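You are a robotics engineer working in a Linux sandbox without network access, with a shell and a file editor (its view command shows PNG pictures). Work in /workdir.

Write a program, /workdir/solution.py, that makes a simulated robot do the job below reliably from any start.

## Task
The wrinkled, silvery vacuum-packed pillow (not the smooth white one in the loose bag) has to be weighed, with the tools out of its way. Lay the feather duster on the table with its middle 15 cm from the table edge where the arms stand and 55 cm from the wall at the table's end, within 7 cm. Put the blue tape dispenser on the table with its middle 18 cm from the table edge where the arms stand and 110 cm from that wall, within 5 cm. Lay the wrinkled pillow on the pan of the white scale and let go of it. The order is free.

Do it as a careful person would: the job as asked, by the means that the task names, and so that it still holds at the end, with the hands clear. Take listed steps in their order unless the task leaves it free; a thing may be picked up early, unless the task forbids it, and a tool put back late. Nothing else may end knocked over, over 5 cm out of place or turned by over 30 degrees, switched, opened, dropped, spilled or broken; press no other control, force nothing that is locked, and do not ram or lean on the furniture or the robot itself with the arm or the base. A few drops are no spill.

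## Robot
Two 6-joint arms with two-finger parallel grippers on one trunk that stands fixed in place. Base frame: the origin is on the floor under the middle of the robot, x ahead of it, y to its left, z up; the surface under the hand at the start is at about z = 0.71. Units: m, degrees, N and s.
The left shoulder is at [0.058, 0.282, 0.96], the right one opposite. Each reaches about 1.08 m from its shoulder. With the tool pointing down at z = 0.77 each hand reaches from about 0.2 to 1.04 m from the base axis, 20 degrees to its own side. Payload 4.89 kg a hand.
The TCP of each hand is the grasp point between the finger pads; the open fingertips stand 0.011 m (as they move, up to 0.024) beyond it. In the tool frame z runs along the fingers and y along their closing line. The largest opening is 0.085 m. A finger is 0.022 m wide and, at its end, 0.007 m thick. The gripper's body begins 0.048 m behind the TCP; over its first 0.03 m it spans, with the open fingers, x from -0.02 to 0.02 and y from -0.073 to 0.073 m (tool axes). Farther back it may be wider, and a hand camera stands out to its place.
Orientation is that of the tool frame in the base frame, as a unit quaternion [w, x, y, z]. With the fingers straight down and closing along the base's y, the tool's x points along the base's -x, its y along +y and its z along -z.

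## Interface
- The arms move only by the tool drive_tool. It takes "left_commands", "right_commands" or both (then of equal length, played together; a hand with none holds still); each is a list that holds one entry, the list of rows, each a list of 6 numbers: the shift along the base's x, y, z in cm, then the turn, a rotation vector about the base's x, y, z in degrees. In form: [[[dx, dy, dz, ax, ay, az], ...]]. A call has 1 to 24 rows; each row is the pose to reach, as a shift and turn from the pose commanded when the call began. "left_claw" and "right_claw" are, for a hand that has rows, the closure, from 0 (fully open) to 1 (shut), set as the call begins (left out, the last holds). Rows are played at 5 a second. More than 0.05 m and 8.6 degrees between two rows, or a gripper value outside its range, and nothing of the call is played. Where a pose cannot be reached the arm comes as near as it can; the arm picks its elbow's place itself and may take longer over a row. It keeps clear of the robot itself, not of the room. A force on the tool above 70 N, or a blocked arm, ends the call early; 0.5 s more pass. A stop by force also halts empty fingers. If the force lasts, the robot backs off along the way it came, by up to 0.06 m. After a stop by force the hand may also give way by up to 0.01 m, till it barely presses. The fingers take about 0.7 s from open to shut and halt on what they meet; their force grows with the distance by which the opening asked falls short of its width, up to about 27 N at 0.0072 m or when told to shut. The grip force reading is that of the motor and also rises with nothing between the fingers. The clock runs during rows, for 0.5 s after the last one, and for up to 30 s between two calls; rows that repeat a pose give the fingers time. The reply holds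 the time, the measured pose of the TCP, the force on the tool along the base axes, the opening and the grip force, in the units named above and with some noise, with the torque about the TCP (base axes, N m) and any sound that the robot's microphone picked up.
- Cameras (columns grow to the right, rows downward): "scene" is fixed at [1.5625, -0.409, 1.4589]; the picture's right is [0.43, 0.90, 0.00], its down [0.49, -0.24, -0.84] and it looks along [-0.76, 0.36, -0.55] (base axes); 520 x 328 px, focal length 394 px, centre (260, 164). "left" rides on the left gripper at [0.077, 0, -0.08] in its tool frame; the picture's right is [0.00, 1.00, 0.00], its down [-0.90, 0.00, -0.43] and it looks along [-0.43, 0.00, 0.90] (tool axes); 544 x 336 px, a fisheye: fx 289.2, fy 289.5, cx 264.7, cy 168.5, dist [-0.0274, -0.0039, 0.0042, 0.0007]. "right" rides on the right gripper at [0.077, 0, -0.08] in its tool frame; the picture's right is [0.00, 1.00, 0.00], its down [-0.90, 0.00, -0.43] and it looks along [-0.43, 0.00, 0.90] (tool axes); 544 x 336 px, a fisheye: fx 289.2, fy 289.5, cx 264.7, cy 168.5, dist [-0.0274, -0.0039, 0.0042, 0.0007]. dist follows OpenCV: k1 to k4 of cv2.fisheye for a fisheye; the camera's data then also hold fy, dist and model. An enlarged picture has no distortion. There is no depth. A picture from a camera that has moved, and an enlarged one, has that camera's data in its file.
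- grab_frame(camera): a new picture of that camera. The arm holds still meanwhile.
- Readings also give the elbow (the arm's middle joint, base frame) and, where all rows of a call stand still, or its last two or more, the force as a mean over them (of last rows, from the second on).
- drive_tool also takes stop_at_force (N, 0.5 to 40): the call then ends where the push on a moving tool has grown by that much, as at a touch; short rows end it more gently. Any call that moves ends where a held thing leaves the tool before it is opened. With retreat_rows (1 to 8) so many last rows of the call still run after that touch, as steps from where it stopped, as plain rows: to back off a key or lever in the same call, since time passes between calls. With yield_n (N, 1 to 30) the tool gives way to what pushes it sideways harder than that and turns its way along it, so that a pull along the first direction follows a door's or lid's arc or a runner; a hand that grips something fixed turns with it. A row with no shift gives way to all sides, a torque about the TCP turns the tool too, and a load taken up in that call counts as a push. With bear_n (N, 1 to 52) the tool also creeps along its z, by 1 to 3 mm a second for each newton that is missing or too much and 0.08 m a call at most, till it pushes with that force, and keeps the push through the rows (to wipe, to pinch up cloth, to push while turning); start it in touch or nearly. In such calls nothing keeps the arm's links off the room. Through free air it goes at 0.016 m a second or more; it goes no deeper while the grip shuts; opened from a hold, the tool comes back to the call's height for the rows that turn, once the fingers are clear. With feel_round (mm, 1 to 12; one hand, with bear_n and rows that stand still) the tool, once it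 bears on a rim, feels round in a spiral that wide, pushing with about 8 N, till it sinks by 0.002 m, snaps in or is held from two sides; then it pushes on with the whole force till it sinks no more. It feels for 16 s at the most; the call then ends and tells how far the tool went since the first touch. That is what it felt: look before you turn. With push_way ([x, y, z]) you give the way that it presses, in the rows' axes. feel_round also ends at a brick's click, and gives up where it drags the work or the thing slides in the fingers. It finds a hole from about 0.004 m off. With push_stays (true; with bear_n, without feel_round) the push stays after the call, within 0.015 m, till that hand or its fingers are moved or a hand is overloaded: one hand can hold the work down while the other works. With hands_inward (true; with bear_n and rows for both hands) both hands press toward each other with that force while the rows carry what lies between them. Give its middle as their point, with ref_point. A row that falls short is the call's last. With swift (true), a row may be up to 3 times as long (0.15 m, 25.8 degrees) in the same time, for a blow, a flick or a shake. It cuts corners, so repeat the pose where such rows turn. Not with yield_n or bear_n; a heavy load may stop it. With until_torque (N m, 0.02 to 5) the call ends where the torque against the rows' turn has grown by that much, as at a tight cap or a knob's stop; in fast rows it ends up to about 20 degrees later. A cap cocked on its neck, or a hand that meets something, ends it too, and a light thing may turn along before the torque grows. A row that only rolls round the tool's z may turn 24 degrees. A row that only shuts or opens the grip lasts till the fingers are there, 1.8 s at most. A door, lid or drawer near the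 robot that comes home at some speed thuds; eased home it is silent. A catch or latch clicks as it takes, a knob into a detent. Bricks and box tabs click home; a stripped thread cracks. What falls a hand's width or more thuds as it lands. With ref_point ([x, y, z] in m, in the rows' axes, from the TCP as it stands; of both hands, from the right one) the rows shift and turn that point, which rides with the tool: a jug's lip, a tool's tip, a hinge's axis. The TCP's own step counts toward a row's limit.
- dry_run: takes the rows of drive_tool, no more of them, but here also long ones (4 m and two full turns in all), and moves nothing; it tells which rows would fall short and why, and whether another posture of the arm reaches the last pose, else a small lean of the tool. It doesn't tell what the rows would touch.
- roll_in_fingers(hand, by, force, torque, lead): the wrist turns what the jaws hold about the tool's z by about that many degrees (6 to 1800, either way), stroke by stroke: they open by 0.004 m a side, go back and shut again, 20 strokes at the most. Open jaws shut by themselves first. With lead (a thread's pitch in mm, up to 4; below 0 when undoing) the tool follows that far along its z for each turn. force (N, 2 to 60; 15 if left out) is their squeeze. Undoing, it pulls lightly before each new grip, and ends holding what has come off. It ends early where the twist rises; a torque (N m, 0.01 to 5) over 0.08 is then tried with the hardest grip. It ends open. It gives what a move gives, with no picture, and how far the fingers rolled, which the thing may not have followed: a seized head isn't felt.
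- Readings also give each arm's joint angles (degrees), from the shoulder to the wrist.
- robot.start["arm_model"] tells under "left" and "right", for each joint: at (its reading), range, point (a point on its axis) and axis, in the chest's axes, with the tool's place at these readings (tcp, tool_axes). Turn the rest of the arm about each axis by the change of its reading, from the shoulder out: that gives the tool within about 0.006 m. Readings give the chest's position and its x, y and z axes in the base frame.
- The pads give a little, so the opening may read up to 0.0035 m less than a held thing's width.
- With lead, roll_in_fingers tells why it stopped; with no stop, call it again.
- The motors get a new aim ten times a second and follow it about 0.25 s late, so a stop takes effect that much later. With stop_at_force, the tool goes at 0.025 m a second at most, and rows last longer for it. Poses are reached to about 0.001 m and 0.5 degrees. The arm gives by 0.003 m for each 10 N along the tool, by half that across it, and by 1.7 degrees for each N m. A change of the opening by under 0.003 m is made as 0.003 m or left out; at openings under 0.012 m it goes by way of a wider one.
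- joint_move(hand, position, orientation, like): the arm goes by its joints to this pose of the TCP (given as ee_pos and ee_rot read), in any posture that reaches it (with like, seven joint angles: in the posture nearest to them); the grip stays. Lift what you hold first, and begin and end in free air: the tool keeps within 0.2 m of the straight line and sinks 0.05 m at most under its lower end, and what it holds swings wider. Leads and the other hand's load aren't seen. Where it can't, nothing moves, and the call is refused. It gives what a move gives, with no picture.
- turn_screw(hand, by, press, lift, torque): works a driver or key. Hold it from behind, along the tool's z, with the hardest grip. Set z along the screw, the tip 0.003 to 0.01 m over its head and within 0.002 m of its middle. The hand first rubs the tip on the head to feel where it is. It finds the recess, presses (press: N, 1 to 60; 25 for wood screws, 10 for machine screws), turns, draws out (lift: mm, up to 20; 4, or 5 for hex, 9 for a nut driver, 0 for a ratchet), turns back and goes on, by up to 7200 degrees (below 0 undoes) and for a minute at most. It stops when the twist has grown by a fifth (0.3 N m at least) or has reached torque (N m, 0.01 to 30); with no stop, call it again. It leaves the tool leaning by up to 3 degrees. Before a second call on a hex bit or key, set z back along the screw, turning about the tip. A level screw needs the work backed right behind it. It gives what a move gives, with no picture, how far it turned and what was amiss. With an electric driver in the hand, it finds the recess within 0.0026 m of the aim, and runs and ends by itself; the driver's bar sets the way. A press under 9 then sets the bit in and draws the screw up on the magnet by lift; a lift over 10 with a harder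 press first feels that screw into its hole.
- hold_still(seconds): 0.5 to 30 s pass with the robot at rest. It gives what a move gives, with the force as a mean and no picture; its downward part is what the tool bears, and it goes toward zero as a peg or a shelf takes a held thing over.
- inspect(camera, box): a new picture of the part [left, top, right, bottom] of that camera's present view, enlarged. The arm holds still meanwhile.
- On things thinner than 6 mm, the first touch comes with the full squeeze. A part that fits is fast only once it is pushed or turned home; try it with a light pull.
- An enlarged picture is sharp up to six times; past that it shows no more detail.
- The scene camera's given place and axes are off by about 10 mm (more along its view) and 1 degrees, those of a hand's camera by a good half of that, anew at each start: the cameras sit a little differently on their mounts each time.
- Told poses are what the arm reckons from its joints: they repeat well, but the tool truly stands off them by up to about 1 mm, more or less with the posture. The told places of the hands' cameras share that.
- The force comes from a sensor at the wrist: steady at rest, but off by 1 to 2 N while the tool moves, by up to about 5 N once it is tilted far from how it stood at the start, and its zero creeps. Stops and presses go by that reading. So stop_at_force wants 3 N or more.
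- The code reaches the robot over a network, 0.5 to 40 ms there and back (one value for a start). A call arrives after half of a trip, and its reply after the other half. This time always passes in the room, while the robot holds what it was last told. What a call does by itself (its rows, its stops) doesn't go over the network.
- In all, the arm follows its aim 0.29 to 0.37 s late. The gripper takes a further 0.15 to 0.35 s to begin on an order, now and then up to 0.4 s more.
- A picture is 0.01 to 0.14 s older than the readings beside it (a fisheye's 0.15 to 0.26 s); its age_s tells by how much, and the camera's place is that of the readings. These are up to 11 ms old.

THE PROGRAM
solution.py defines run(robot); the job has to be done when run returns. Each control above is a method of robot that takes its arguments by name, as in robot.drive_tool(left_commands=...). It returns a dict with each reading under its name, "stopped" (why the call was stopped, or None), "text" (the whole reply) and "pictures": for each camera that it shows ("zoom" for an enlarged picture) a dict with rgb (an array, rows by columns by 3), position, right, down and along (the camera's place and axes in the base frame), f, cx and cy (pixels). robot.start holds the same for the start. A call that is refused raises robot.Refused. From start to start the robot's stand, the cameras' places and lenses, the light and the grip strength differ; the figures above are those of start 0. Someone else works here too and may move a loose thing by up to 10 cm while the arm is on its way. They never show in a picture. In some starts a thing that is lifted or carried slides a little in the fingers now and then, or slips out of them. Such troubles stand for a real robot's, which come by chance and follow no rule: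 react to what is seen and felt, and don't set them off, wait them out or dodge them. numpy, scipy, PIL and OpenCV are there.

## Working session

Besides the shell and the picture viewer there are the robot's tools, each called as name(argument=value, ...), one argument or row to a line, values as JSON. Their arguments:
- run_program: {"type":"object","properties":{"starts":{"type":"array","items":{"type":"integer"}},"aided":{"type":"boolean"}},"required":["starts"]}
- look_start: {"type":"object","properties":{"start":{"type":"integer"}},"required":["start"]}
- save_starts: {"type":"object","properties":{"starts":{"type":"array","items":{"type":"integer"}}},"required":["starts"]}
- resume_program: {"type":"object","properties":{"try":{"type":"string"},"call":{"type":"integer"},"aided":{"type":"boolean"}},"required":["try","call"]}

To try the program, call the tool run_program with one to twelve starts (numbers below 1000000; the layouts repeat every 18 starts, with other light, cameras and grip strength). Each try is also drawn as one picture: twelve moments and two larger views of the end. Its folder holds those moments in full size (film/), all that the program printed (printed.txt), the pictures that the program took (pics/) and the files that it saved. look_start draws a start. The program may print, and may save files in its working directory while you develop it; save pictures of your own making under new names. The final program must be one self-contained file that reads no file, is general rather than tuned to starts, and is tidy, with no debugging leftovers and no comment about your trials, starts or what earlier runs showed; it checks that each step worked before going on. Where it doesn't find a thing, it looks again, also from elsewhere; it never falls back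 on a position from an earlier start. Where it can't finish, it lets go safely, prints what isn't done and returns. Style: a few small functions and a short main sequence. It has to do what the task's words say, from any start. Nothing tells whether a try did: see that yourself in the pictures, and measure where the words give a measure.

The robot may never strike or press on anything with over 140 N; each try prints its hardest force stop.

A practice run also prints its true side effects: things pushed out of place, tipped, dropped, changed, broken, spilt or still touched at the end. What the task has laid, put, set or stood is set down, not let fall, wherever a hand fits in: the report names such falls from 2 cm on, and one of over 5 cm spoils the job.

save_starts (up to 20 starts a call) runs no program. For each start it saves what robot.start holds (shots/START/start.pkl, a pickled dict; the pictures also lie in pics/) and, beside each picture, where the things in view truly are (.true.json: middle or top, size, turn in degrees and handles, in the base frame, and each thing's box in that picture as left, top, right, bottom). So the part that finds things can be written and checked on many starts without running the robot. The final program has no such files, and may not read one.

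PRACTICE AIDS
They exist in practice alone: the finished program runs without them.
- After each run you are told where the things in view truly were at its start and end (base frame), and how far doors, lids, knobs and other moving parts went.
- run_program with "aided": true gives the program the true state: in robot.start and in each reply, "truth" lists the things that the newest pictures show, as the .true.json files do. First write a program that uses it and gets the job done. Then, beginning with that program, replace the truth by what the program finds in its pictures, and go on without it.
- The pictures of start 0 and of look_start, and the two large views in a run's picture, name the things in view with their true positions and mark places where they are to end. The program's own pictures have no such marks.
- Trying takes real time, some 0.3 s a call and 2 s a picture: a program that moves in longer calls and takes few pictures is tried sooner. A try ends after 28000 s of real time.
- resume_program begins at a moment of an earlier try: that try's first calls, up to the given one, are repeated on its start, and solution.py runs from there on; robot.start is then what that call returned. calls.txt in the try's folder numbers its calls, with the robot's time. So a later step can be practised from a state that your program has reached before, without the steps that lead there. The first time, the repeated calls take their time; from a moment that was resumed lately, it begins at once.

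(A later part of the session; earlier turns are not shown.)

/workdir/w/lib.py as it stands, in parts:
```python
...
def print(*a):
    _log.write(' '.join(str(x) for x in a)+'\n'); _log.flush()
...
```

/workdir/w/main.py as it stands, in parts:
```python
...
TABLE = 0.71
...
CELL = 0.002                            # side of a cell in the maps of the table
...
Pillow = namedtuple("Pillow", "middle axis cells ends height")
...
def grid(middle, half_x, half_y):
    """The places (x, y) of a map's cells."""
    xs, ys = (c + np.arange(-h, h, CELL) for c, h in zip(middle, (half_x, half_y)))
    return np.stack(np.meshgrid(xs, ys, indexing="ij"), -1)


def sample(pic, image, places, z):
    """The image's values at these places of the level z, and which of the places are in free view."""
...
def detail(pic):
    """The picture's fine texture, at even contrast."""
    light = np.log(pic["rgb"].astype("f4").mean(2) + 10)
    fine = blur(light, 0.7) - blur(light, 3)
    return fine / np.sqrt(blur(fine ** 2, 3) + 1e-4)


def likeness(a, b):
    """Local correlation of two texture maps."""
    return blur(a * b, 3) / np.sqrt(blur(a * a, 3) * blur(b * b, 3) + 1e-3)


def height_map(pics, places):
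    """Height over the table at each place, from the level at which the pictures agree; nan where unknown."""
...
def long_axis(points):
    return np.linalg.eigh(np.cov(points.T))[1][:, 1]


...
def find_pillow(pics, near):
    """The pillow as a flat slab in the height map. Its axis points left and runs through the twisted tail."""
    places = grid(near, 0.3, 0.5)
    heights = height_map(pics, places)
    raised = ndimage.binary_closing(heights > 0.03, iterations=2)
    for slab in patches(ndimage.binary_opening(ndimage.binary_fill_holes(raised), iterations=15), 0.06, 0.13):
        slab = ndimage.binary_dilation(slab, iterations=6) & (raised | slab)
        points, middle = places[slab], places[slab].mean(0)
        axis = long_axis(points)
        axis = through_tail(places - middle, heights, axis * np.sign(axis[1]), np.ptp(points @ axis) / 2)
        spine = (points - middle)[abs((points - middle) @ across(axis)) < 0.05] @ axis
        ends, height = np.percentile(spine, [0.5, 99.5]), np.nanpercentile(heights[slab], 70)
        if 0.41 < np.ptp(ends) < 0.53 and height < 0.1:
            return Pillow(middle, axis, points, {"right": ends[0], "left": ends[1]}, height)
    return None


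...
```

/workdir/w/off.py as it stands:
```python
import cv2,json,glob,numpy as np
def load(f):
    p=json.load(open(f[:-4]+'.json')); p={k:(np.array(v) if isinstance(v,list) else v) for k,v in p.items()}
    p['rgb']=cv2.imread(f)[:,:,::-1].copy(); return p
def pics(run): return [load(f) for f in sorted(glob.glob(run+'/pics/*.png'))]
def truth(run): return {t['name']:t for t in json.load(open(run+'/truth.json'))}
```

View /workdir/runs/012_start2/film.png

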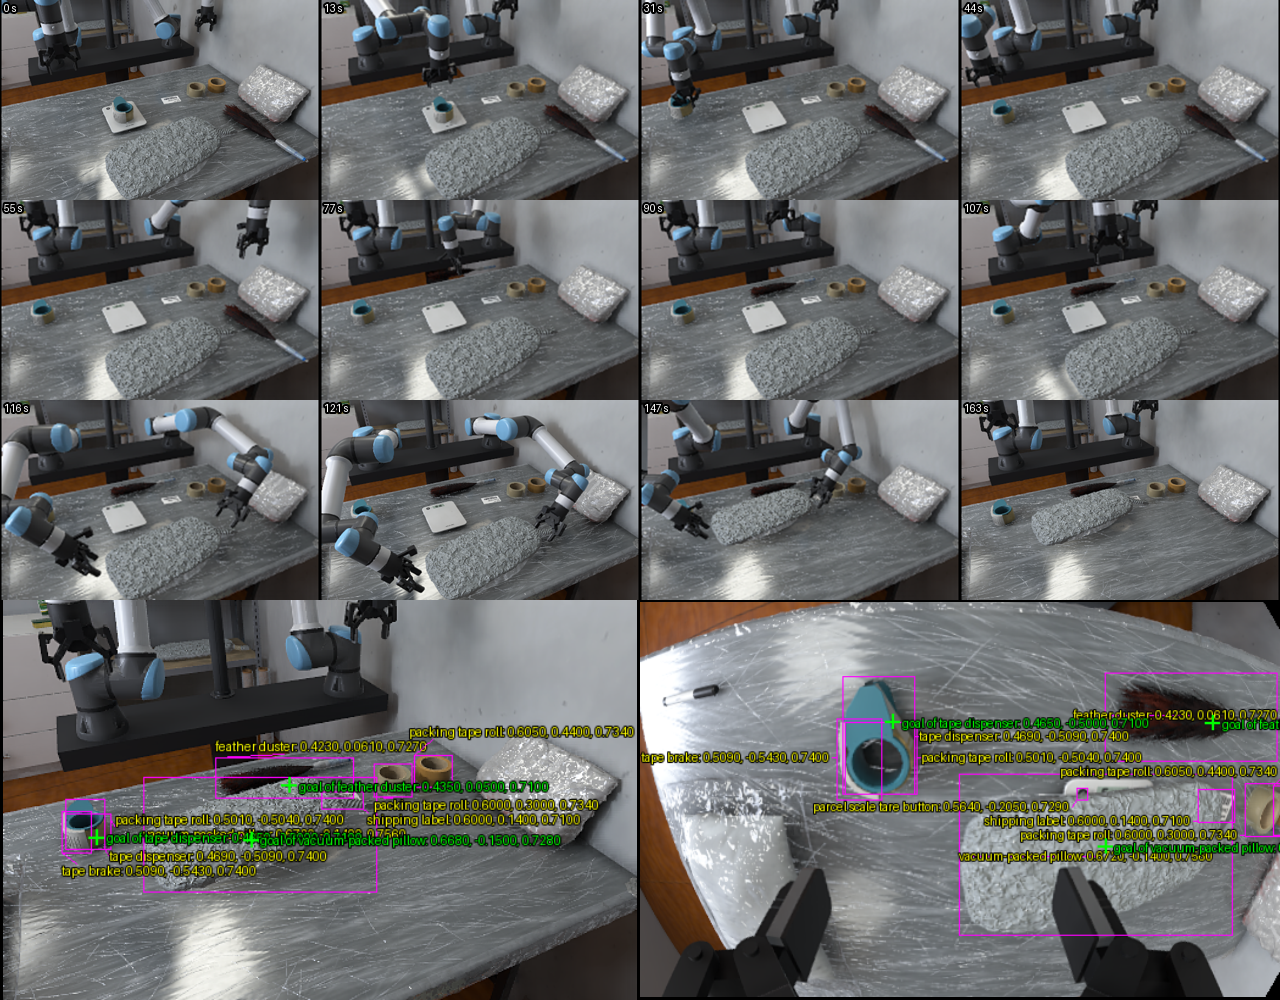

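run_program(
  starts=[100,101,102,103,104,105,106,107],
)

```text
start 100: the program ran to its end; ended at 162 s after 100 calls; force stops 0; side effects: none; picture: runs/013_start100/film.png
truly, at the start (base frame, m): feather duster middle [1.03, 0.386, 0.727], turned -170.0 degrees; packing table back strip top [0.415, -0.25, 0.71], turned 90.0 degrees; tape dispenser middle [0.636, -0.152, 0.758], turned 90.0 degrees; vacuum-packed pillow middle [0.97, -0.059, 0.74]; parcel scale pan top [0.668, -0.15, 0.728], turned -90.0 degrees; tape brake middle [0.672, -0.189, 0.758], turned to -0.0 degrees (shut 0.0, open 2.0); packing tape roll middle [0.668, -0.15, 0.758], turned to 0.0 degrees (shut 0.0, open 360.0); parcel scale tare button middle [0.564, -0.205, 0.729], slid to -0.0 (shut 0.0, open 0.002); parcel scale middle [0.65, -0.15, 0.719], turned -90.0 degrees; packing tape roll middle [0.6, 0.3, 0.734], turned 90.0 degrees; packing tape roll middle [0.605, 0.44, 0.734], turned 90.0 degrees; shipping label middle [0.6, 0.14, 0.71], turned -98.0 degrees; bag bundle middle [0.869, 0.548, 0.78]
truly, at the end (base frame, m): feather duster middle [0.432, 0.04, 0.727], turned -91.0 degrees; packing table back strip top [0.415, -0.25, 0.71], turned 90.0 degrees; tape dispenser middle [0.459, -0.51, 0.74], turned 83.0 degrees; vacuum-packed pillow middle [0.671, -0.142, 0.756]; parcel scale pan top [0.668, -0.15, 0.728], turned -90.0 degrees; packing tape roll middle [0.492, -0.512, 0.74], turned to -0.3 degrees (shut 0.0, open 360.0); tape brake middle [0.491, -0.552, 0.74], turned to -0.0 degrees (shut 0.0, open 2.0); packing tape roll middle [0.6, 0.3, 0.734], turned 90.0 degrees; packing tape roll middle [0.605, 0.44, 0.734], turned 90.0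 degrees; parcel scale tare button middle [0.564, -0.205, 0.729], slid to -0.0 (shut 0.0, open 0.002); shipping label middle [0.6, 0.14, 0.71], turned -98.0 degrees
truly, parts that move: tape brake turns from 0 (shut) to 2 (open) degrees: -0 at the start, -0 to -0 on the way, -0 at the end; packing tape roll turns from 0 (shut) to 360 (open) degrees: 0 at the start, 0 to 0 on the way, 0 at the end; parcel scale tare button slides from 0 (shut) to 2 (open) mm: -0 at the start, -0 to -0 on the way, -0 at the end; packing tape roll turns from 0 (shut) to 360 (open) degrees: -0.2 at the start, -0.2 to -0.2 on the way, -0.2 at the end; packing tape roll turns from 0 (shut) to 360 (open) degrees: -0.2 at the start, -0.2 to -0.2 on the way, -0.2 at the end; packing tape roll turns from 0 (shut) to 360 (open) degrees: -0.3 at the start, -0.3 to -0.3 on the way, -0.3 at the end; packing tape roll turns from 0 (shut) to 360 (open) degrees: -0.3 at the start, -0.3 to -0.3 on the way, -0.3 at the end; packing tape roll turns from 0 (shut) to 360 (open) degrees: -0.3 at the start, -0.3 to -0.3 on the way, -0.3 at the end

start 101: the program ran to its end; ended at 162 s after 100 calls; force stops 0; side effects: none; picture: runs/013_start101/film.png
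truly, at the start (base frame, m): feather duster middle [1.03, 0.486, 0.727], turned -170.0 degrees; packing table back strip top [0.415, -0.15, 0.71], turned 90.0 degrees; tape dispenser middle [0.636, -0.052, 0.758], turned 90.0 degrees; vacuum-packed pillow middle [0.97, 0.041, 0.74]; parcel scale pan top [0.668, -0.05, 0.728], turned -90.0 degrees; packing tape roll middle [0.6, 0.4, 0.734], turned 90.0 degrees; tape brake middle [0.672, -0.089, 0.758], turned to -0.0 degrees (shut 0.0, open 2.0); packing tape roll middle [0.668, -0.05, 0.758], turned to 0.0 degrees (shut 0.0, open 360.0); shipping label middle [0.6, 0.24, 0.71], turned -98.0 degrees; parcel scale tare button middle [0.564, -0.105, 0.729], slid to -0.0 (shut 0.0, open 0.002); parcel scale middle [0.65, -0.05, 0.719], turned -90.0 degrees; packing tape roll middle [0.605, 0.54, 0.734], turned 90.0 degrees
truly, at the end (base frame, m): feather duster middle [0.431, 0.149, 0.727], turned -93.0 degrees; packing table back strip top [0.415, -0.15, 0.71], turned 90.0 degrees; tape dispenser middle [0.46, -0.408, 0.74], turned 87.0 degrees; vacuum-packed pillow middle [0.67, -0.036, 0.756]; parcel scale pan top [0.668, -0.05, 0.728], turned -90.0 degrees; packing tape roll middle [0.492, -0.408, 0.74], turned to -1.6 degrees (shut 0.0, open 360.0); tape brake middle [0.495, -0.447, 0.74], turned to -0.0 degrees (shut 0.0, open 2.0); packing tape roll middle [0.6, 0.4, 0.734], turned 90.0 degrees; shipping label middle [0.6, 0.24, 0.71], turned -98.0 degrees
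truly, parts that move: tape brake turns from 0 (shut) to 2 (open) degrees: -0 at the start, -0 to -0 on the way, -0 at the end; packing tape roll turns from 0 (shut) to 360 (open) degrees: 0 at the start, 0 to 0 on the way, 0 at the end; parcel scale tare button slides from 0 (shut) to 2 (open) mm: -0 at the start, -0 to -0 on the way, -0 at the end; packing tape roll turns from 0 (shut) to 360 (open) degrees: -0.3 at the start, -0.3 to -0.3 on the way, -0.3 at the end; packing tape roll turns from 0 (shut) to 360 (open) degrees: -0.3 at the start, -0.3 to -0.3 on the way, -0.3 at the end; packing tape roll turns from 0 (shut) to 360 (open) degrees: -0.3 at the start, -0.3 to -0.3 on the way, -0.3 at the end; packing tape roll turns from 0 (shut) to 360 (open) degrees: -1.6 at the start, -1.6 to -1.6 on the way, -1.6 at the end; packing tape roll turns from 0 (shut) to 360 (open) degrees: -1.6 at the start, -1.6 to -1.6 on the way, -1.6 at the end

start 102: the program ran to its end; ended at 170 s after 109 calls; force stops 0; side effects: none; picture: runs/013_start102/film.png
truly, at the start (base frame, m): feather duster middle [0.98, 0.436, 0.727], turned -170.0 degrees; packing table back strip top [0.365, -0.2, 0.71], turned 90.0 degrees; tape dispenser middle [0.586, -0.102, 0.758], turned 90.0 degrees; vacuum-packed pillow middle [0.92, -0.009, 0.74]; parcel scale pan top [0.618, -0.1, 0.728], turned -90.0 degrees; tape brake middle [0.622, -0.139, 0.758], turned to -0.0 degrees (shut 0.0, open 2.0); packing tape roll middle [0.55, 0.35, 0.734], turned 90.0 degrees; packing tape roll middle [0.618, -0.1, 0.758], turned to 0.0 degrees (shut 0.0, open 360.0); parcel scale tare button middle [0.514, -0.155, 0.729], slid to -0.0 (shut 0.0, open 0.002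); parcel scale middle [0.6, -0.1, 0.719], turned -90.0 degrees; shipping label middle [0.55, 0.19, 0.71], turned -98.0 degrees; packing tape roll middle [0.555, 0.49, 0.734], turned 90.0 degrees; bag bundle middle [0.819, 0.598, 0.78]
truly, at the end (base frame, m): feather duster middle [0.388, 0.096, 0.727], turned -89.0 degrees; packing table back strip top [0.365, -0.2, 0.71], turned 90.0 degrees; tape dispenser middle [0.417, -0.459, 0.74], turned 95.0 degrees; vacuum-packed pillow middle [0.621, -0.082, 0.756]; parcel scale pan top [0.618, -0.1, 0.728], turned -90.0 degrees; packing tape roll middle [0.45, -0.455, 0.74], turned to -6.5 degrees (shut 0.0, open 360.0); tape brake middle [0.457, -0.493, 0.74], turned to -0.0 degrees (shut 0.0, open 2.0); packing tape roll middle [0.55, 0.35, 0.734], turned 90.0 degrees; shipping label middle [0.55, 0.19, 0.71], turned -98.0 degrees; packing tape roll middle [0.555, 0.49, 0.734], turned 90.0 degrees
truly, parts that move: tape brake turns from 0 (shut) to 2 (open) degrees: -0 at the start, -0 to -0 on the way, -0 at the end; packing tape roll turns from 0 (shut) to 360 (open) degrees: 0 at the start, 0 to 0 on the way, 0 at the end; parcel scale tare button slides from 0 (shut) to 2 (open) mm: -0 at the start, -0 to -0 on the way, -0 at the end; packing tape roll turns from 0 (shut) to 360 (open) degrees: -2 at the start, -2 to -2 on the way, -2 at the end; packing tape roll turns from 0 (shut) to 360 (open) degrees: -2 at the start, -2 to -2 on the way, -2 at the end; packing tape roll turns from 0 (shut) to 360 (open) degrees: -6.3 at the start, -6.3 to -6.3 on the way, -6.3 at the end; packing tape roll turns from 0 (shut) to 360 (open) degrees: -6.5 at the start, -6.5 to -6.5 on the way, -6.5 at the end; packing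 tape roll turns from 0 (shut) to 360 (open) degrees: -6.5 at the start, -6.5 to -6.5 on the way, -6.5 at the end

start 103: the program ran to its end; ended at 193 s after 142 calls; force stops 0; side effects: none; picture: runs/013_start103/film.png
truly, at the start (base frame, m): feather duster middle [1.03, 0.386, 0.727], turned -170.0 degrees; packing table back strip top [0.415, -0.25, 0.71], turned 90.0 degrees; tape dispenser middle [0.636, -0.152, 0.758], turned 90.0 degrees; vacuum-packed pillow middle [0.97, -0.059, 0.74]; parcel scale pan top [0.668, -0.15, 0.728], turned -90.0 degrees; tape brake middle [0.672, -0.189, 0.758], turned to -0.0 degrees (shut 0.0, open 2.0); packing tape roll middle [0.668, -0.15, 0.758], turned to 0.0 degrees (shut 0.0, open 360.0); parcel scale tare button middle [0.564, -0.205, 0.729], slid to -0.0 (shut 0.0, open 0.002); parcel scale middle [0.65, -0.15, 0.719], turned -90.0 degrees; packing tape roll middle [0.605, 0.44, 0.734], turned 90.0 degrees; packing tape roll middle [0.6, 0.3, 0.734], turned 90.0 degrees
truly, at the end (base frame, m): feather duster middle [0.425, 0.054, 0.727], turned -87.0 degrees; packing table back strip top [0.415, -0.25, 0.71], turned 90.0 degrees; tape dispenser middle [0.459, -0.505, 0.74], turned 93.0 degrees; vacuum-packed pillow middle [0.97, -0.059, 0.74]; parcel scale pan top [0.668, -0.15, 0.728], turned -90.0 degrees; packing tape roll middle [0.491, -0.501, 0.74], turned to -2.5 degrees (shut 0.0, open 360.0); tape brake middle [0.498, -0.54, 0.74], turned to -0.0 degrees (shut 0.0, open 2.0); packing tape roll middle [0.6, 0.3, 0.734], turned 90.0 degrees; packing tape roll middle [0.605, 0.44, 0.734], turned 90.0 degrees; parcel scale tare button middle [0.564, -0.205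, 0.729], slid to -0.0 (shut 0.0, open 0.002); shipping label middle [0.6, 0.14, 0.71], turned -98.0 degrees
truly, parts that move: tape brake turns from 0 (shut) to 2 (open) degrees: -0 at the start, -0 to -0 on the way, -0 at the end; packing tape roll turns from 0 (shut) to 360 (open) degrees: 0 at the start, 0 to 0 on the way, 0 at the end; parcel scale tare button slides from 0 (shut) to 2 (open) mm: -0 at the start, -0 to -0 on the way, -0 at the end; packing tape roll turns from 0 (shut) to 360 (open) degrees: -2.2 at the start, -2.2 to -2.2 on the way, -2.2 at the end; packing tape roll turns from 0 (shut) to 360 (open) degrees: -2.2 at the start, -2.2 to -2.2 on the way, -2.2 at the end; packing tape roll turns from 0 (shut) to 360 (open) degrees: -2.4 at the start, -2.4 to -2.4 on the way, -2.4 at the end; packing tape roll turns from 0 (shut) to 360 (open) degrees: -2.5 at the start, -2.5 to -2.5 on the way, -2.5 at the end; packing tape roll turns from 0 (shut) to 360 (open) degrees: -2.5 at the start, -2.5 to -2.5 on the way, -2.5 at the end
Not done: the pillow: it is not found.

start 104: the program ran to its end; ended at 214 s after 151 calls; force stops 0; side effects: none; picture: runs/013_start104/film.png
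truly, at the start (base frame, m): feather duster middle [1.03, 0.486, 0.727], turned -170.0 degrees; packing table back strip top [0.415, -0.15, 0.71], turned 90.0 degrees; tape dispenser middle [0.636, -0.052, 0.758], turned 90.0 degrees; vacuum-packed pillow middle [0.97, 0.041, 0.74]; parcel scale pan top [0.668, -0.05, 0.728], turned -90.0 degrees; tape brake middle [0.672, -0.089, 0.758], turned to -0.0 degrees (shut 0.0, open 2.0); packing tape roll middle [0.6, 0.4, 0.734], turned 90.0 degrees; packing tape roll middle [0.668, -0.05, 0.758], turned to 0.0 degrees (shut 0.0, open 360.0); packing tape roll middle [0.605, 0.54, 0.734], turned 90.0 degrees; parcel scale tare button middle [0.564, -0.105, 0.729], slid to -0.0 (shut 0.0, open 0.002); parcel scale middle [0.65, -0.05, 0.719], turned -90.0 degrees; shipping label middle [0.6, 0.24, 0.71], turned -98.0 degrees; bag bundle middle [0.869, 0.648, 0.78]
truly, at the end (base frame, m): feather duster middle [0.43, 0.168, 0.727], turned -88.0 degrees; packing table back strip top [0.415, -0.15, 0.71], turned 90.0 degrees; tape dispenser middle [0.46, -0.389, 0.74], turned 86.0 degrees; vacuum-packed pillow middle [0.97, 0.041, 0.74]; parcel scale pan top [0.668, -0.05, 0.728], turned -90.0 degrees; tape brake middle [0.494, -0.428, 0.74], turned to -0.0 degrees (shut 0.0, open 2.0); packing tape roll middle [0.493, -0.389, 0.74], turned to -0.0 degrees (shut 0.0, open 360.0); packing tape roll middle [0.6, 0.4, 0.734], turned 90.0 degrees; shipping label middle [0.6, 0.24, 0.71], turned -98.0 degrees
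truly, parts that move: tape brake turns from 0 (shut) to 2 (open) degrees: -0 at the start, -0 to -0 on the way, -0 at the end; packing tape roll turns from 0 (shut) to 360 (open) degrees: 0 at the start, 0 to 0 on the way, 0 at the end; parcel scale tare button slides from 0 (shut) to 2 (open) mm: -0 at the start, -0 to -0 on the way, -0 at the end; packing tape roll turns from 0 (shut) to 360 (open) degrees: 0 at the start, 0 to 0 on the way, -0 at the end; packing tape roll turns from 0 (shut) to 360 (open) degrees: -0 at the start, -0 to -0 on the way, -0 at the end; packing tape roll turns from 0 (shut) to 360 (open) degrees: -0 at the start, -0 to -0 on the way, -0 at the end; packing tape roll turns from 0 (shut) to 360 (open) degrees: -0 at the start, -0 to -0 on the way, -0 at the end; packing tape roll turns from 0 (shut) to 360 (open) degrees: -0 at the start, -0 to -0 on the way, -0 at the end
Not done: the pillow: it is not found.

start 105: the program ran to its end; ended at 162 s after 100 calls; force stops 0; side effects: none; picture: runs/013_start105/film.png
truly, at the start (base frame, m): feather duster middle [0.98, 0.436, 0.727], turned -170.0 degrees; packing table back strip top [0.365, -0.2, 0.71], turned 90.0 degrees; tape dispenser middle [0.586, -0.102, 0.758], turned 90.0 degrees; vacuum-packed pillow middle [0.92, -0.009, 0.74]; parcel scale pan top [0.618, -0.1, 0.728], turned -90.0 degrees; tape brake middle [0.622, -0.139, 0.758], turned to -0.0 degrees (shut 0.0, open 2.0); packing tape roll middle [0.618, -0.1, 0.758], turned to 0.0 degrees (shut 0.0, open 360.0); parcel scale tare button middle [0.514, -0.155, 0.729], slid to -0.0 (shut 0.0, open 0.002); parcel scale middle [0.6, -0.1, 0.719], turned -90.0 degrees; packing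 tape roll middle [0.555, 0.49, 0.734], turned 90.0 degrees; packing tape roll middle [0.55, 0.35, 0.734], turned 90.0 degrees
truly, at the end (base frame, m): feather duster middle [0.377, 0.101, 0.727], turned -88.0 degrees; packing table back strip top [0.365, -0.2, 0.71], turned 90.0 degrees; tape dispenser middle [0.416, -0.457, 0.74], turned 90.0 degrees; vacuum-packed pillow middle [0.624, -0.073, 0.756]; parcel scale pan top [0.618, -0.1, 0.728], turned -90.0 degrees; packing tape roll middle [0.448, -0.455, 0.74], turned to -2.1 degrees (shut 0.0, open 360.0); tape brake middle [0.453, -0.494, 0.74], turned to -0.0 degrees (shut 0.0, open 2.0); packing tape roll middle [0.55, 0.35, 0.734], turned 90.0 degrees; shipping label middle [0.55, 0.19, 0.71], turned -98.0 degrees; packing tape roll middle [0.555, 0.49, 0.734], turned 90.0 degrees
truly, parts that move: tape brake turns from 0 (shut) to 2 (open) degrees: -0 at the start, -0 to -0 on the way, -0 at the end; packing tape roll turns from 0 (shut) to 360 (open) degrees: 0 at the start, 0 to 0 on the way, 0 at the end; parcel scale tare button slides from 0 (shut) to 2 (open) mm: -0 at the start, -0 to -0 on the way, -0 at the end; packing tape roll turns from 0 (shut) to 360 (open) degrees: -1.7 at the start, -1.7 to -1.7 on the way, -1.7 at the end; packing tape roll turns from 0 (shut) to 360 (open) degrees: -1.7 at the start, -1.7 to -1.7 on the way, -1.7 at the end; packing tape roll turns from 0 (shut) to 360 (open) degrees: -1.9 at the start, -1.9 to -1.9 on the way, -1.9 at the end; packing tape roll turns from 0 (shut) to 360 (open) degrees: -2.1 at the start, -2.1 to -2.1 on the way, -2.1 at the end; packing tape roll turns from 0 (shut) to 360 (open) degrees: -2.1 at the start, -2.1 to -2.1 on the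 way, -2.1 at the end

start 106: the program ran to its end; ended at 167 s after 100 calls; force stops 0; side effects: none; picture: runs/013_start106/film.png
truly, at the start (base frame, m): feather duster middle [1.03, 0.486, 0.727], turned -170.0 degrees; packing table back strip top [0.415, -0.15, 0.71], turned 90.0 degrees; tape dispenser middle [0.636, -0.052, 0.758], turned 90.0 degrees; vacuum-packed pillow middle [0.97, 0.041, 0.74]; parcel scale pan top [0.668, -0.05, 0.728], turned -90.0 degrees; tape brake middle [0.672, -0.089, 0.758], turned to -0.0 degrees (shut 0.0, open 2.0); packing tape roll middle [0.668, -0.05, 0.758], turned to 0.0 degrees (shut 0.0, open 360.0); parcel scale tare button middle [0.564, -0.105, 0.729], slid to -0.0 (shut 0.0, open 0.002); parcel scale middle [0.65, -0.05, 0.719], turned -90.0 degrees; packing tape roll middle [0.6, 0.4, 0.734], turned 90.0 degrees; packing tape roll middle [0.605, 0.54, 0.734], turned 90.0 degrees; shipping label middle [0.6, 0.24, 0.71], turned -98.0 degrees; bag bundle middle [0.869, 0.648, 0.78]
truly, at the end (base frame, m): feather duster middle [0.426, 0.162, 0.727], turned -89.0 degrees; packing table back strip top [0.415, -0.15, 0.71], turned 90.0 degrees; tape dispenser middle [0.454, -0.394, 0.74], turned 74.0 degrees; vacuum-packed pillow middle [0.664, -0.032, 0.756]; parcel scale pan top [0.668, -0.05, 0.728], turned -90.0 degrees; tape brake middle [0.479, -0.44, 0.74], turned to -0.0 degrees (shut 0.0, open 2.0); packing tape roll middle [0.486, -0.401, 0.74], turned to 3.1 degrees (shut 0.0, open 360.0); packing tape roll middle [0.6, 0.4, 0.734], turned 90.0 degrees; shipping label middle [0.6, 0.24, 0.71], turned -98.0 degrees
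truly, parts that move: tape brake turns from 0 (shut) to 2 (open) degrees: -0 at the start, -0 to -0 on the way, -0 at the end; packing tape roll turns from 0 (shut) to 360 (open) degrees: 0 at the start, 0 to 0 on the way, 0 at the end; parcel scale tare button slides from 0 (shut) to 2 (open) mm: -0 at the start, -0 to -0 on the way, -0 at the end; packing tape roll turns from 0 (shut) to 360 (open) degrees: 0 at the start, 0 to 3.1 on the way, 3.1 at the end; packing tape roll turns from 0 (shut) to 360 (open) degrees: 3.2 at the start, 3.2 to 3.2 on the way, 3.2 at the end; packing tape roll turns from 0 (shut) to 360 (open) degrees: 3.2 at the start, 3.2 to 3.2 on the way, 3.2 at the end; packing tape roll turns from 0 (shut) to 360 (open) degrees: 3.2 at the start, 3.2 to 3.2 on the way, 3.2 at the end; packing tape roll turns from 0 (shut) to 360 (open) degrees: 3.1 at the start, 3.1 to 3.1 on the way, 3.1 at the end

start 107: the program crashed; ended at 115 s after 74 calls; force stops 0; side effects: none; picture: runs/013_start107/film.png
truly, at the start (base frame, m): feather duster middle [0.98, 0.436, 0.727], turned -170.0 degrees; packing table back strip top [0.365, -0.2, 0.71], turned 90.0 degrees; tape dispenser middle [0.586, -0.102, 0.758], turned 90.0 degrees; vacuum-packed pillow middle [0.92, -0.009, 0.74]; parcel scale pan top [0.618, -0.1, 0.728], turned -90.0 degrees; tape brake middle [0.622, -0.139, 0.758], turned to -0.0 degrees (shut 0.0, open 2.0); packing tape roll middle [0.618, -0.1, 0.758], turned to 0.0 degrees (shut 0.0, open 360.0); parcel scale tare button middle [0.514, -0.155, 0.729], slid to -0.0 (shut 0.0, open 0.002); parcel scale middle [0.6, -0.1, 0.719], turned -90.0 degrees; packing tape roll middle [0.55, 0.35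, 0.734], turned 90.0 degrees; shipping label middle [0.55, 0.19, 0.71], turned -98.0 degrees; packing tape roll middle [0.555, 0.49, 0.734], turned 90.0 degrees; bag bundle middle [0.819, 0.598, 0.78]
truly, at the end (base frame, m): feather duster middle [0.377, 0.106, 0.727], turned -89.0 degrees; packing table back strip top [0.365, -0.2, 0.71], turned 90.0 degrees; tape dispenser middle [0.411, -0.454, 0.74], turned 93.0 degrees; vacuum-packed pillow middle [0.92, -0.009, 0.74]; parcel scale pan top [0.618, -0.1, 0.728], turned -90.0 degrees; bag bundle middle [0.819, 0.598, 0.78]; packing tape roll middle [0.55, 0.35, 0.734], turned 90.0 degrees; shipping label middle [0.55, 0.19, 0.71], turned -98.0 degrees; parcel scale middle [0.6, -0.1, 0.719], turned -90.0 degrees; flattened film scrap middle [1.134, 0.614, 0.713], turned 132.0 degrees; packing tape roll middle [0.555, 0.49, 0.734], turned 90.0 degrees
truly, parts that move: tape brake turns from 0 (shut) to 2 (open) degrees: -0 at the start, -0 to -0 on the way, -0 at the end; packing tape roll turns from 0 (shut) to 360 (open) degrees: 0 at the start, 0 to 0 on the way, 0 at the end; parcel scale tare button slides from 0 (shut) to 2 (open) mm: -0 at the start, -0 to -0 on the way, -0 at the end; packing tape roll turns from 0 (shut) to 360 (open) degrees: -1.8 at the start, -1.8 to -1.8 on the way, -1.8 at the end; packing tape roll turns from 0 (shut) to 360 (open) degrees: -1.8 at the start, -1.8 to -1.8 on the way, -1.8 at the end; packing tape roll turns from 0 (shut) to 360 (open) degrees: -2.1 at the start, -2.1 to -2.1 on the way, -2.1 at the end; packing tape roll turns from 0 (shut) to 360 (open) degrees: -2.2 at the start, -2.2 to -2.2 on the way, -2.2 at the end; packing tape roll turns from 0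 (shut) to 360 (open) degrees: -2.2 at the start, -2.2 to -2.2 on the way, -2.2 at the end
Traceback (most recent call last):
  File "solution.py", line 585, in run
    done(arms, "the pillow", weigh_pillow, table, scale_spot)
    ~~~~^^^^^^^^^^^^^^^^^^^^^^^^^^^^^^^^^^^^^^^^^^^^^^^^^^^^^
  File "solution.py", line 573, in done
    return step(arms, *arguments)
  File "solution.py", line 564, in weigh_pillow
    last_seen = carry_pillow(arms, pillow, pan, table.along)
  File "solution.py", line 532, in carry_pillow
    if not unmoved(before, arms.picture("scene"), pillow):
           ~~~~~~~^^^^^^^^^^^^^^^^^^^^^^^^^^^^^^^^^^^^^^^
  File "solution.py", line 597, in g
    r=f(*a,**k); _p(n,_fmt(r)); return r
  File "solution.py", line 509, in unmoved
    same, seen = sample(now, likeness(detail(before), detail(now)), core[None], TABLE + pillow.height)
                 ~~~~~~^^^^^^^^^^^^^^^^^^^^^^^^^^^^^^^^^^^^^^^^^^^^^^^^^^^^^^^^^^^^^^^^^^^^^^^^^^^^^^^
  File "solution.py", line 91, in sample
    return cv2.remap(image, u.astype("f4"), v.astype("f4"), cv2.INTER_LINEAR), seen
           ~~~~~~~~~^^^^^^^^^^^^^^^^^^^^^^^^^^^^^^^^^^^^^^^^^^^^^^^^^^^^^^^^^
cv2.error: OpenCV(4.12.0) /io/opencv/modules/imgproc/src/imgwarp.cpp:1713: error: (-215:Assertion failed) dst.cols < SHRT_MAX && dst.rows < SHRT_MAX && src.cols < SHRT_MAX && src.rows < SHRT_MAX in function 'remap'
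```

```bash
cd /workdir; for s in 100 101 102 103 104 105 106 107; do echo == $s; grep -E '^find_|still|unmoved' runs/013_start$s/log.txt | sed 's/find_//; s/middle=//; s/axis=//' | uniq -c | sed 's/^ *1 //' | tr '\n' ';' | tr -s ' '; echo; done; ls runs/013_start103/pics/*.png | tail -12
```

```text
== 100
table corner=[0.284 0.594] inward=[ 1. -0.005] along=[-0.005 -1. ];dispenser None;dispenser [ 0.632 -0.153] [-0.999 -0.047];dispenser [ 0.632 -0.154] [-0.999 -0.044];still_there True;dispenser [ 0.455 -0.51 ] [-0.998 0.063];dispenser [ 0.454 -0.511] [-0.997 0.077];duster [1.032 0.373] [0.988 0.156];duster [1.036 0.384] [0.989 0.151];still_there True;duster [0.433 0.046] [0.031 1. ];duster [0.43 0.042] [0.019 1. ];scale [ 0.646 -0.154] [1. 0.];pillow [ 0.972 -0.072] [-0.051 0.999] ends=[-0.243 0.257] height=0.058; 2 unmoved True;pillow [ 0.674 -0.148] [-0.007 1. ] ends=[-0.246 0.275] height=0.074;
== 101
table corner=[0.275 0.697] inward=[1. 0.003] along=[ 0.003 -1. ];dispenser None;dispenser [ 0.632 -0.049] [-0.999 -0.04 ];dispenser [ 0.633 -0.048] [-0.998 -0.069];still_there True;dispenser [ 0.456 -0.403] [-1. -0.015];dispenser [ 0.455 -0.404] [-1. 0.006];duster [1.023 0.479] [0.986 0.166];duster [1.03 0.481] [0.987 0.164];still_there True;duster [0.428 0.147] [0.057 0.998];duster [0.429 0.15 ] [0.056 0.998];scale [ 0.646 -0.049] [ 1. -0.];pillow [0.974 0.038] [-0.151 0.989] ends=[-0.255 0.262] height=0.058; 2 unmoved True;pillow [ 0.672 -0.034] [0.098 0.995] ends=[-0.242 0.266] height=0.076;
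== 102
table corner=[0.239 0.65 ] inward=[ 1. -0.] along=[-0. -1.];dispenser None;dispenser [ 0.589 -0.107] [-0.998 -0.066];dispenser [ 0.59 -0.105] [-0.998 -0.064];still_there True;dispenser [ 0.422 -0.462] [-0.988 -0.152];dispenser [ 0.419 -0.462] [-0.988 -0.157];duster [0.981 0.428] [0.985 0.174];duster [0.984 0.439] [0.986 0.166];still_there True;duster [0.391 0.104] [-0.018 1. ];duster [0.39 0.102] [-0.019 1. ];scale [ 0.604 -0.104] [1. 0.015];pillow [ 0.93 -0.027] [-0.086 0.996] ends=[-0.233 0.262] height=0.057; 2 unmoved True;pillow None;pillow [ 0.631 -0.09 ] [-0.009 1. ] ends=[-0.257 0.27 ] height=0.075;
== 103
table corner=[0.275 0.602] inward=[1. 0.003] along=[ 0.003 -1. ];dispenser None;dispenser [ 0.634 -0.159] [-0.998 -0.064];dispenser [ 0.64 -0.154] [-0.999 -0.053];still_there True;dispenser [ 0.459 -0.509] [-0.993 -0.121];dispenser [ 0.459 -0.508] [-0.995 -0.103];duster [1.03 0.382] [0.988 0.152];duster [1.029 0.389] [0.988 0.152];still_there True;duster [0.423 0.059] [-0.029 1. ];duster [0.427 0.047] [-0.044 0.999];scale [ 0.65 -0.156] [ 1. -0.]; 9 pillow None;
== 104
table corner=[0.287 0.718] inward=[ 1. -0.008] along=[-0.008 -1. ];dispenser None;dispenser [ 0.637 -0.057] [-0.999 -0.041];dispenser [ 0.633 -0.051] [-0.999 -0.048];still_there True;dispenser [ 0.455 -0.387] [-1. 0.028];dispenser [ 0.455 -0.387] [-1. 0.03];duster [1.022 0.493] [0.983 0.185];duster [1.03 0.489] [0.984 0.178];still_there True;duster [0.435 0.163] [-0.037 0.999];duster [0.434 0.164] [-0.043 0.999];scale [ 0.646 -0.05 ] [ 1. -0.]; 3 pillow None;pillow [0.976 0.081] [-0.496 0.868] ends=[-0.205 0.205] height=0.062; 6 pillow None;
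== 105
table corner=[0.223 0.647] inward=[1. 0.012] along=[ 0.012 -1. ];dispenser None;dispenser [ 0.587 -0.097] [-0.998 -0.061];dispenser [ 0.587 -0.096] [-0.998 -0.059];still_there True;dispenser [ 0.417 -0.45 ] [-0.998 -0.057];dispenser [ 0.414 -0.452] [-0.999 -0.048];duster [0.982 0.437] [0.986 0.168];duster [0.979 0.433] [0.985 0.171];still_there True;duster [0.375 0.097] [-0.044 0.999];duster [0.375 0.098] [-0.046 0.999];scale [ 0.601 -0.095] [ 1. -0.];pillow [ 0.926 -0.011] [-0.037 0.999] ends=[-0.234 0.26 ] height=0.06; 2 unmoved True;pillow [ 0.632 -0.073] [-0.028 1. ] ends=[-0.247 0.276] height=0.074;
== 106
table corner=[0.278 0.706] inward=[ 1. -0.004] along=[-0.004 -1. ];dispenser None;dispenser [ 0.63 -0.053] [-0.999 -0.048];dispenser [ 0.625 -0.05 ] [-0.999 -0.041];still_there True;dispenser [ 0.443 -0.389] [-0.974 0.225];dispenser [ 0.441 -0.391] [-0.971 0.239];duster [1.024 0.483] [0.985 0.171];duster [1.026 0.486] [0.986 0.165];still_there True;duster [0.423 0.161] [-0.015 1. ];duster [0.423 0.161] [-0.016 1. ];scale [ 0.639 -0.049] [ 1. -0.];pillow [0.972 0.033] [-0.012 1. ] ends=[-0.252 0.271] height=0.059; 2 unmoved True;pillow [ 0.661 -0.036] [-0.022 1. ] ends=[-0.242 0.267] height=0.074;
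== 107
table corner=[0.225 0.653] inward=[1. 0.006] along=[ 0.006 -1. ];dispenser None;dispenser [ 0.586 -0.107] [-0.999 -0.051];dispenser [ 0.59 -0.106] [-0.999 -0.044];still_there True;dispenser [ 0.413 -0.458] [-0.995 -0.104];dispenser [ 0.412 -0.459] [-0.995 -0.096];duster [0.986 0.431] [0.989 0.148];duster [0.978 0.435] [0.985 0.17 ];still_there True;duster [0.376 0.104] [-0.025 1. ];duster [0.376 0.106] [-0.025 1. ];scale [ 0.602 -0.106] [1. 0.];pillow [ 0.93 -0.026] [-0.057 0.998] ends=[-0.238 0.267] height=0.06;
runs/013_start103/pics/131_left.png
runs/013_start103/pics/134_left.png
runs/013_start103/pics/137_left.png
runs/013_start103/pics/141_right.png
runs/013_start103/pics/144_right.png
runs/013_start103/pics/147_right.png
runs/013_start103/pics/151_right.png
runs/013_start103/pics/154_right.png
runs/013_start103/pics/157_right.png
runs/013_start103/pics/161_right.png
runs/013_start103/pics/164_right.png
runs/013_start103/pics/167_right.png
```

```bash
cd /workdir; cat > w/tri.py <<'E'
import sys; sys.path.insert(0,'w')
from off import *
def triples(run):
    F=[f for f in sorted(glob.glob(run+'/pics/*.png')) if 'scene' not in f and '/000_' not in f]
    J=[json.load(open(f[:-4]+'.json')) for f in F]; out=[]; i=0
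    while i<len(F)-2:
        p=np.array([j['position'] for j in J[i:i+3]])
        if np.allclose(np.diff(p,axis=0),[[0.04,0,0]]*2,atol=0.008):
            P=[load(f) for f in F[i:i+3]]; a=P[2]['along']; pitch=np.degrees(np.arctan2(a[0],-a[2]))-25.5+14
            out.append((F[i],P,np.array([p[2,0]+0.45*np.tan(np.radians(pitch)),p[2,1]]))); i+=3
        else: i+=1
    return out
E
cat > w/t6.py <<'E'
import sys; sys.path.insert(0,'w')
from main import *; from tri import *
np.set_printoptions(precision=3,suppress=True,linewidth=200)
ims=[]
for a in sys.argv[1:]:
  run,k=a.split(':'); f,P,near=triples('runs/'+run)[int(k)]
  places=grid(near,0.3,0.5); H=height_map(P,places); pl=find_pillow(P,near)
  im=cv2.applyColorMap((np.nan_to_num(H,nan=-0.02).clip(-0.02,0.1)/0.12*255+42).clip(0,255).astype('u1'),cv2.COLORMAP_JET)
  if pl:
    for e in pl.ends.values():
      q=(pl.middle+e*pl.axis-places[0,0])/CELL; cv2.circle(im,(int(q[1]),int(q[0])),4,(255,255,255),-1)
  cv2.putText(im,a,(5,20),0,0.6,(255,255,255),1); ims.append(im[:300,:500])
while len(ims)%3: ims.append(ims[0]*0)
cv2.imwrite('w/t.png',np.vstack([np.hstack(ims[i:i+3]) for i in range(0,len(ims),3)]))
E
python w/t6.py 013_start103:0 013_start103:1 013_start104:0 013_start104:3 013_start104:4 013_start107:0 013_start102:1 013_start102:2 013_start101:0 013_start101:1 013_start106:0 013_start105:1
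```

```text
(no output)
```

View /workdir/w/t.png

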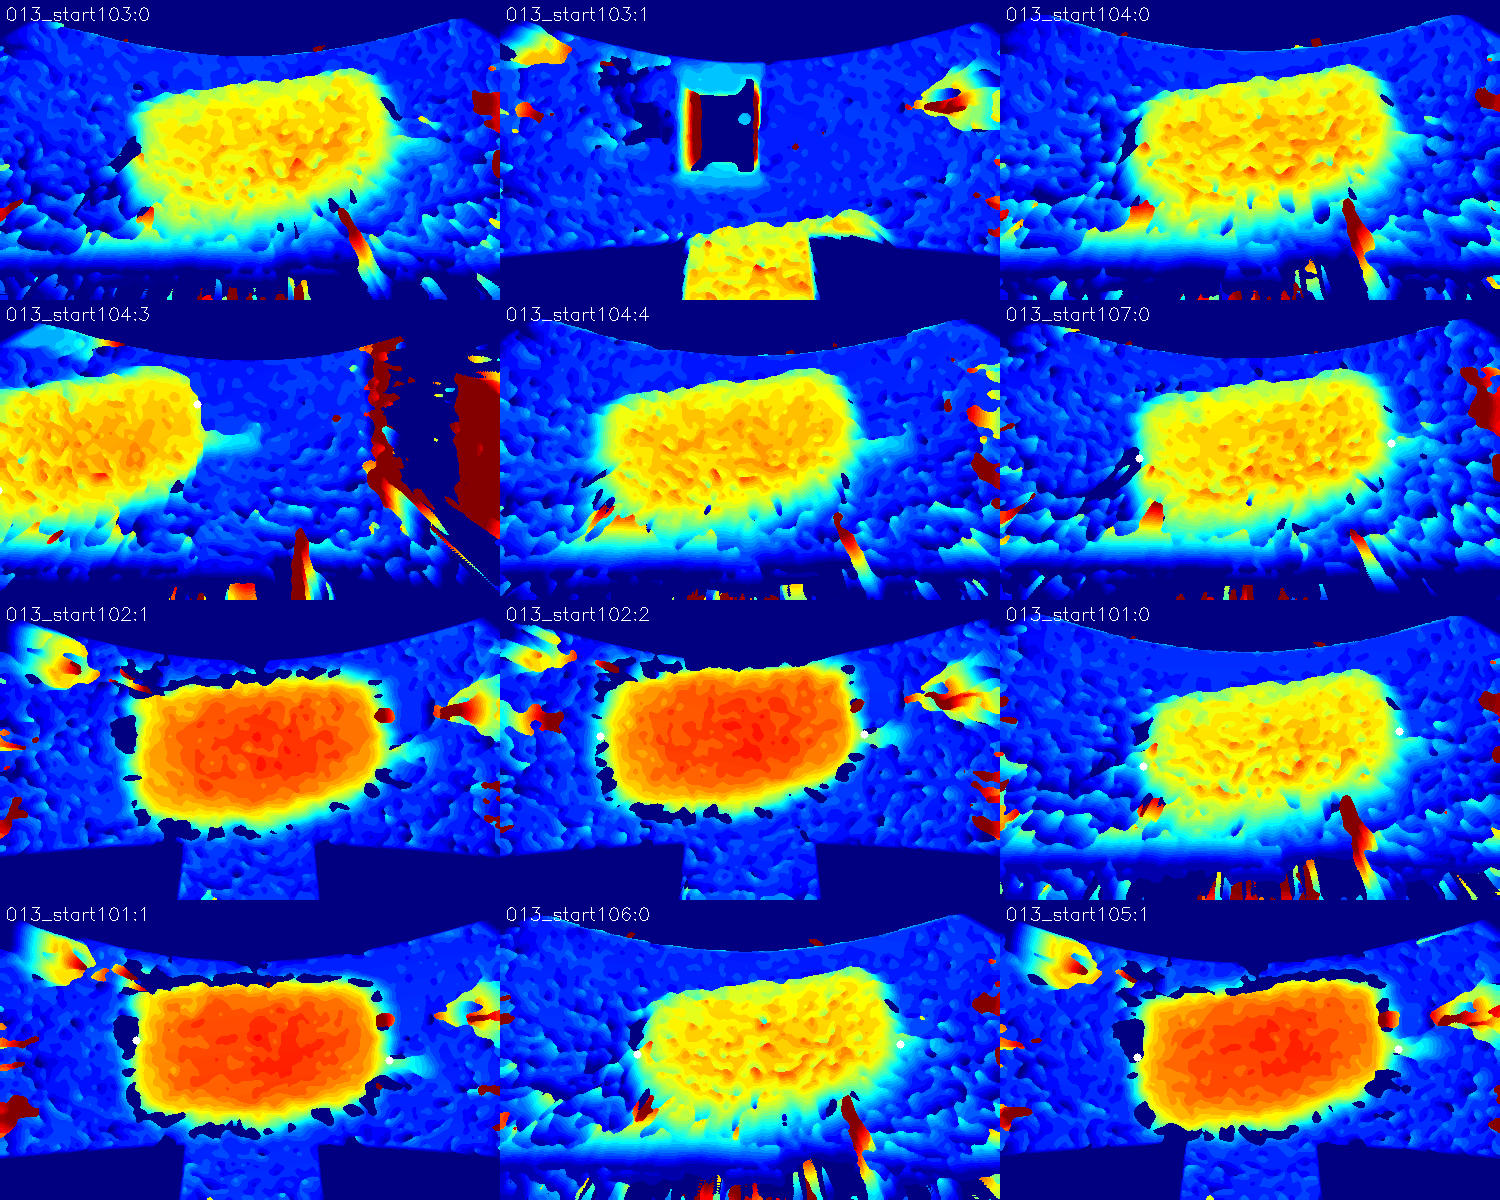

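```bash
cd /workdir; python - <<'E'
s=open('w/main.py').read()
def rep(a,b):
    global s
    assert s.count(a)==1,(s.count(a),a); s=s.replace(a,b)
rep("iterations=15), 0.06, 0.13)","iterations=15), 0.08, 0.18)")
rep("0.41 < np.ptp(ends) < 0.53","0.43 < np.ptp(ends) < 0.58")
rep("return Pillow(middle, axis, points, {","return Pillow(middle, axis, points[::7], {")
open('w/main.py','w').write(s)
E
cat > w/t7.py <<'E'
import sys; sys.path.insert(0,'w')
from main import *; from tri import *
import main
from multiprocessing import Pool
np.set_printoptions(precision=3,suppress=True,linewidth=200)
OFF={0:(0,0),5:(0,0),1:(0,.1),6:(0,.1)}
for k in (2,7,10,13): OFF[k]=(.05,0)
for k in (3,8,11,14,16): OFF[k]=(.05,.1)
for k in (4,9,12,15,17): OFF[k]=(0,.05)
def one(run):
  off=np.array(OFF[int(run.split('start')[1])%18]); out=[]
  for k,(f,P,near) in enumerate(triples(run)):
    if np.linalg.norm(near-off-[0.92,-0.07])>0.12: continue
    pl=find_pillow(P,near)
    if not pl: out.append(f'{run[5:]}:{k} None'); continue
    a=long_axis(pl.cells); a*=np.sign(a[1])
    t=f"{run[5:]}:{k} mid {pl.middle-off} pca {np.degrees(np.arctan2(-a[0],a[1])):.1f} ax {np.degrees(np.arctan2(-pl.axis[0],pl.axis[1])):.1f} R {pl.middle-off+pl.ends['right']*pl.axis} L {pl.middle-off+pl.ends['left']*pl.axis} h {pl.height:.3f} A {len(pl.cells)*7*4e-6:.3f}"
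    S=[load(f) for f in sorted(glob.glob(run+'/pics/*scene.png'))[1:4]]
    for now in S[1:]:
      core=pl.middle+0.6*(pl.cells-pl.middle)
      same,seen=sample(now,likeness(detail(S[0]),detail(now)),core[None],TABLE+pl.height); t+=f' same {np.mean(same[seen]>0.7):.2f}'
    out.append(t)
  return out
with Pool(4) as p:
  for o in p.map(one,sorted(sum((glob.glob('runs/'+a) for a in sys.argv[1:]),[]))): print('\n'.join(o))
E
nproc; OMP_NUM_THREADS=1 python w/t7.py '012*' '013*'; grep -A6 -m1 still_there runs/013_start106/log.txt
```

```text
2
012_start2:0 mid [ 0.934 -0.079] pca 14.0 ax 3.0 R [ 0.947 -0.321] L [0.92  0.178] h 0.059 A 0.124 same 1.00 same 1.00
013_start100:0 mid [ 0.923 -0.071] pca 13.0 ax 2.9 R [ 0.935 -0.314] L [0.909 0.185] h 0.058 A 0.122 same 1.00 same 1.00
013_start101:0 mid [ 0.925 -0.062] pca 11.9 ax 7.8 R [ 0.959 -0.314] L [0.889 0.198] h 0.058 A 0.126 same 1.00 same 1.00
013_start102:0 mid [ 0.93  -0.077] pca 16.8 ax 4.8 R [ 0.95 -0.31] L [0.908 0.183] h 0.057 A 0.124 same 1.00 same 1.00
013_start103:0 mid [ 0.928 -0.074] pca 12.7 ax 1.7 R [ 0.935 -0.33 ] L [0.92  0.197] h 0.058 A 0.133
013_start104:0 mid [ 0.935 -0.074] pca 16.5 ax 28.5 R [ 1.079 -0.339] L [0.805 0.166] h 0.059 A 0.140
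013_start104:4 mid [ 0.934 -0.079] pca 16.8 ax 4.8 R [ 0.954 -0.317] L [0.911 0.197] h 0.060 A 0.138
013_start105:0 mid [ 0.926 -0.061] pca 13.2 ax 2.1 R [ 0.934 -0.294] L [0.916 0.2  ] h 0.060 A 0.122 same 1.00 same 1.00
013_start106:0 mid [ 0.925 -0.068] pca 13.1 ax 2.1 R [ 0.934 -0.322] L [0.915 0.203] h 0.059 A 0.131 same 1.00 same 1.00
013_start107:0 mid [ 0.93  -0.076] pca 15.3 ax 3.3 R [ 0.944 -0.313] L [0.915 0.191] h 0.060 A 0.131 same 0.99
still_there True
  t 26.6 True r [ 0.656 -0.016  0.764] F[-0.5, -0.2, 0.9] w0.048  
  t 28.1 True r [ 0.656 -0.016  0.764] F[-0.6, 0.1, 1.3] w0.0163  
  t 31.1 True r [ 0.656 -0.016  0.789] F[0.2, -0.1, -1.9] w0.0163  
pick_up True
  t 34.4 True r [ 0.486 -0.362  0.789] F[0.1, -0.1, -1.7] w0.0163  
  t 37.0 False r [ 0.486 -0.362  0.746] F[0.1, 0.1, -1.0] w0.0163 6 (right hand): the force on the tool changed by as muc 
```

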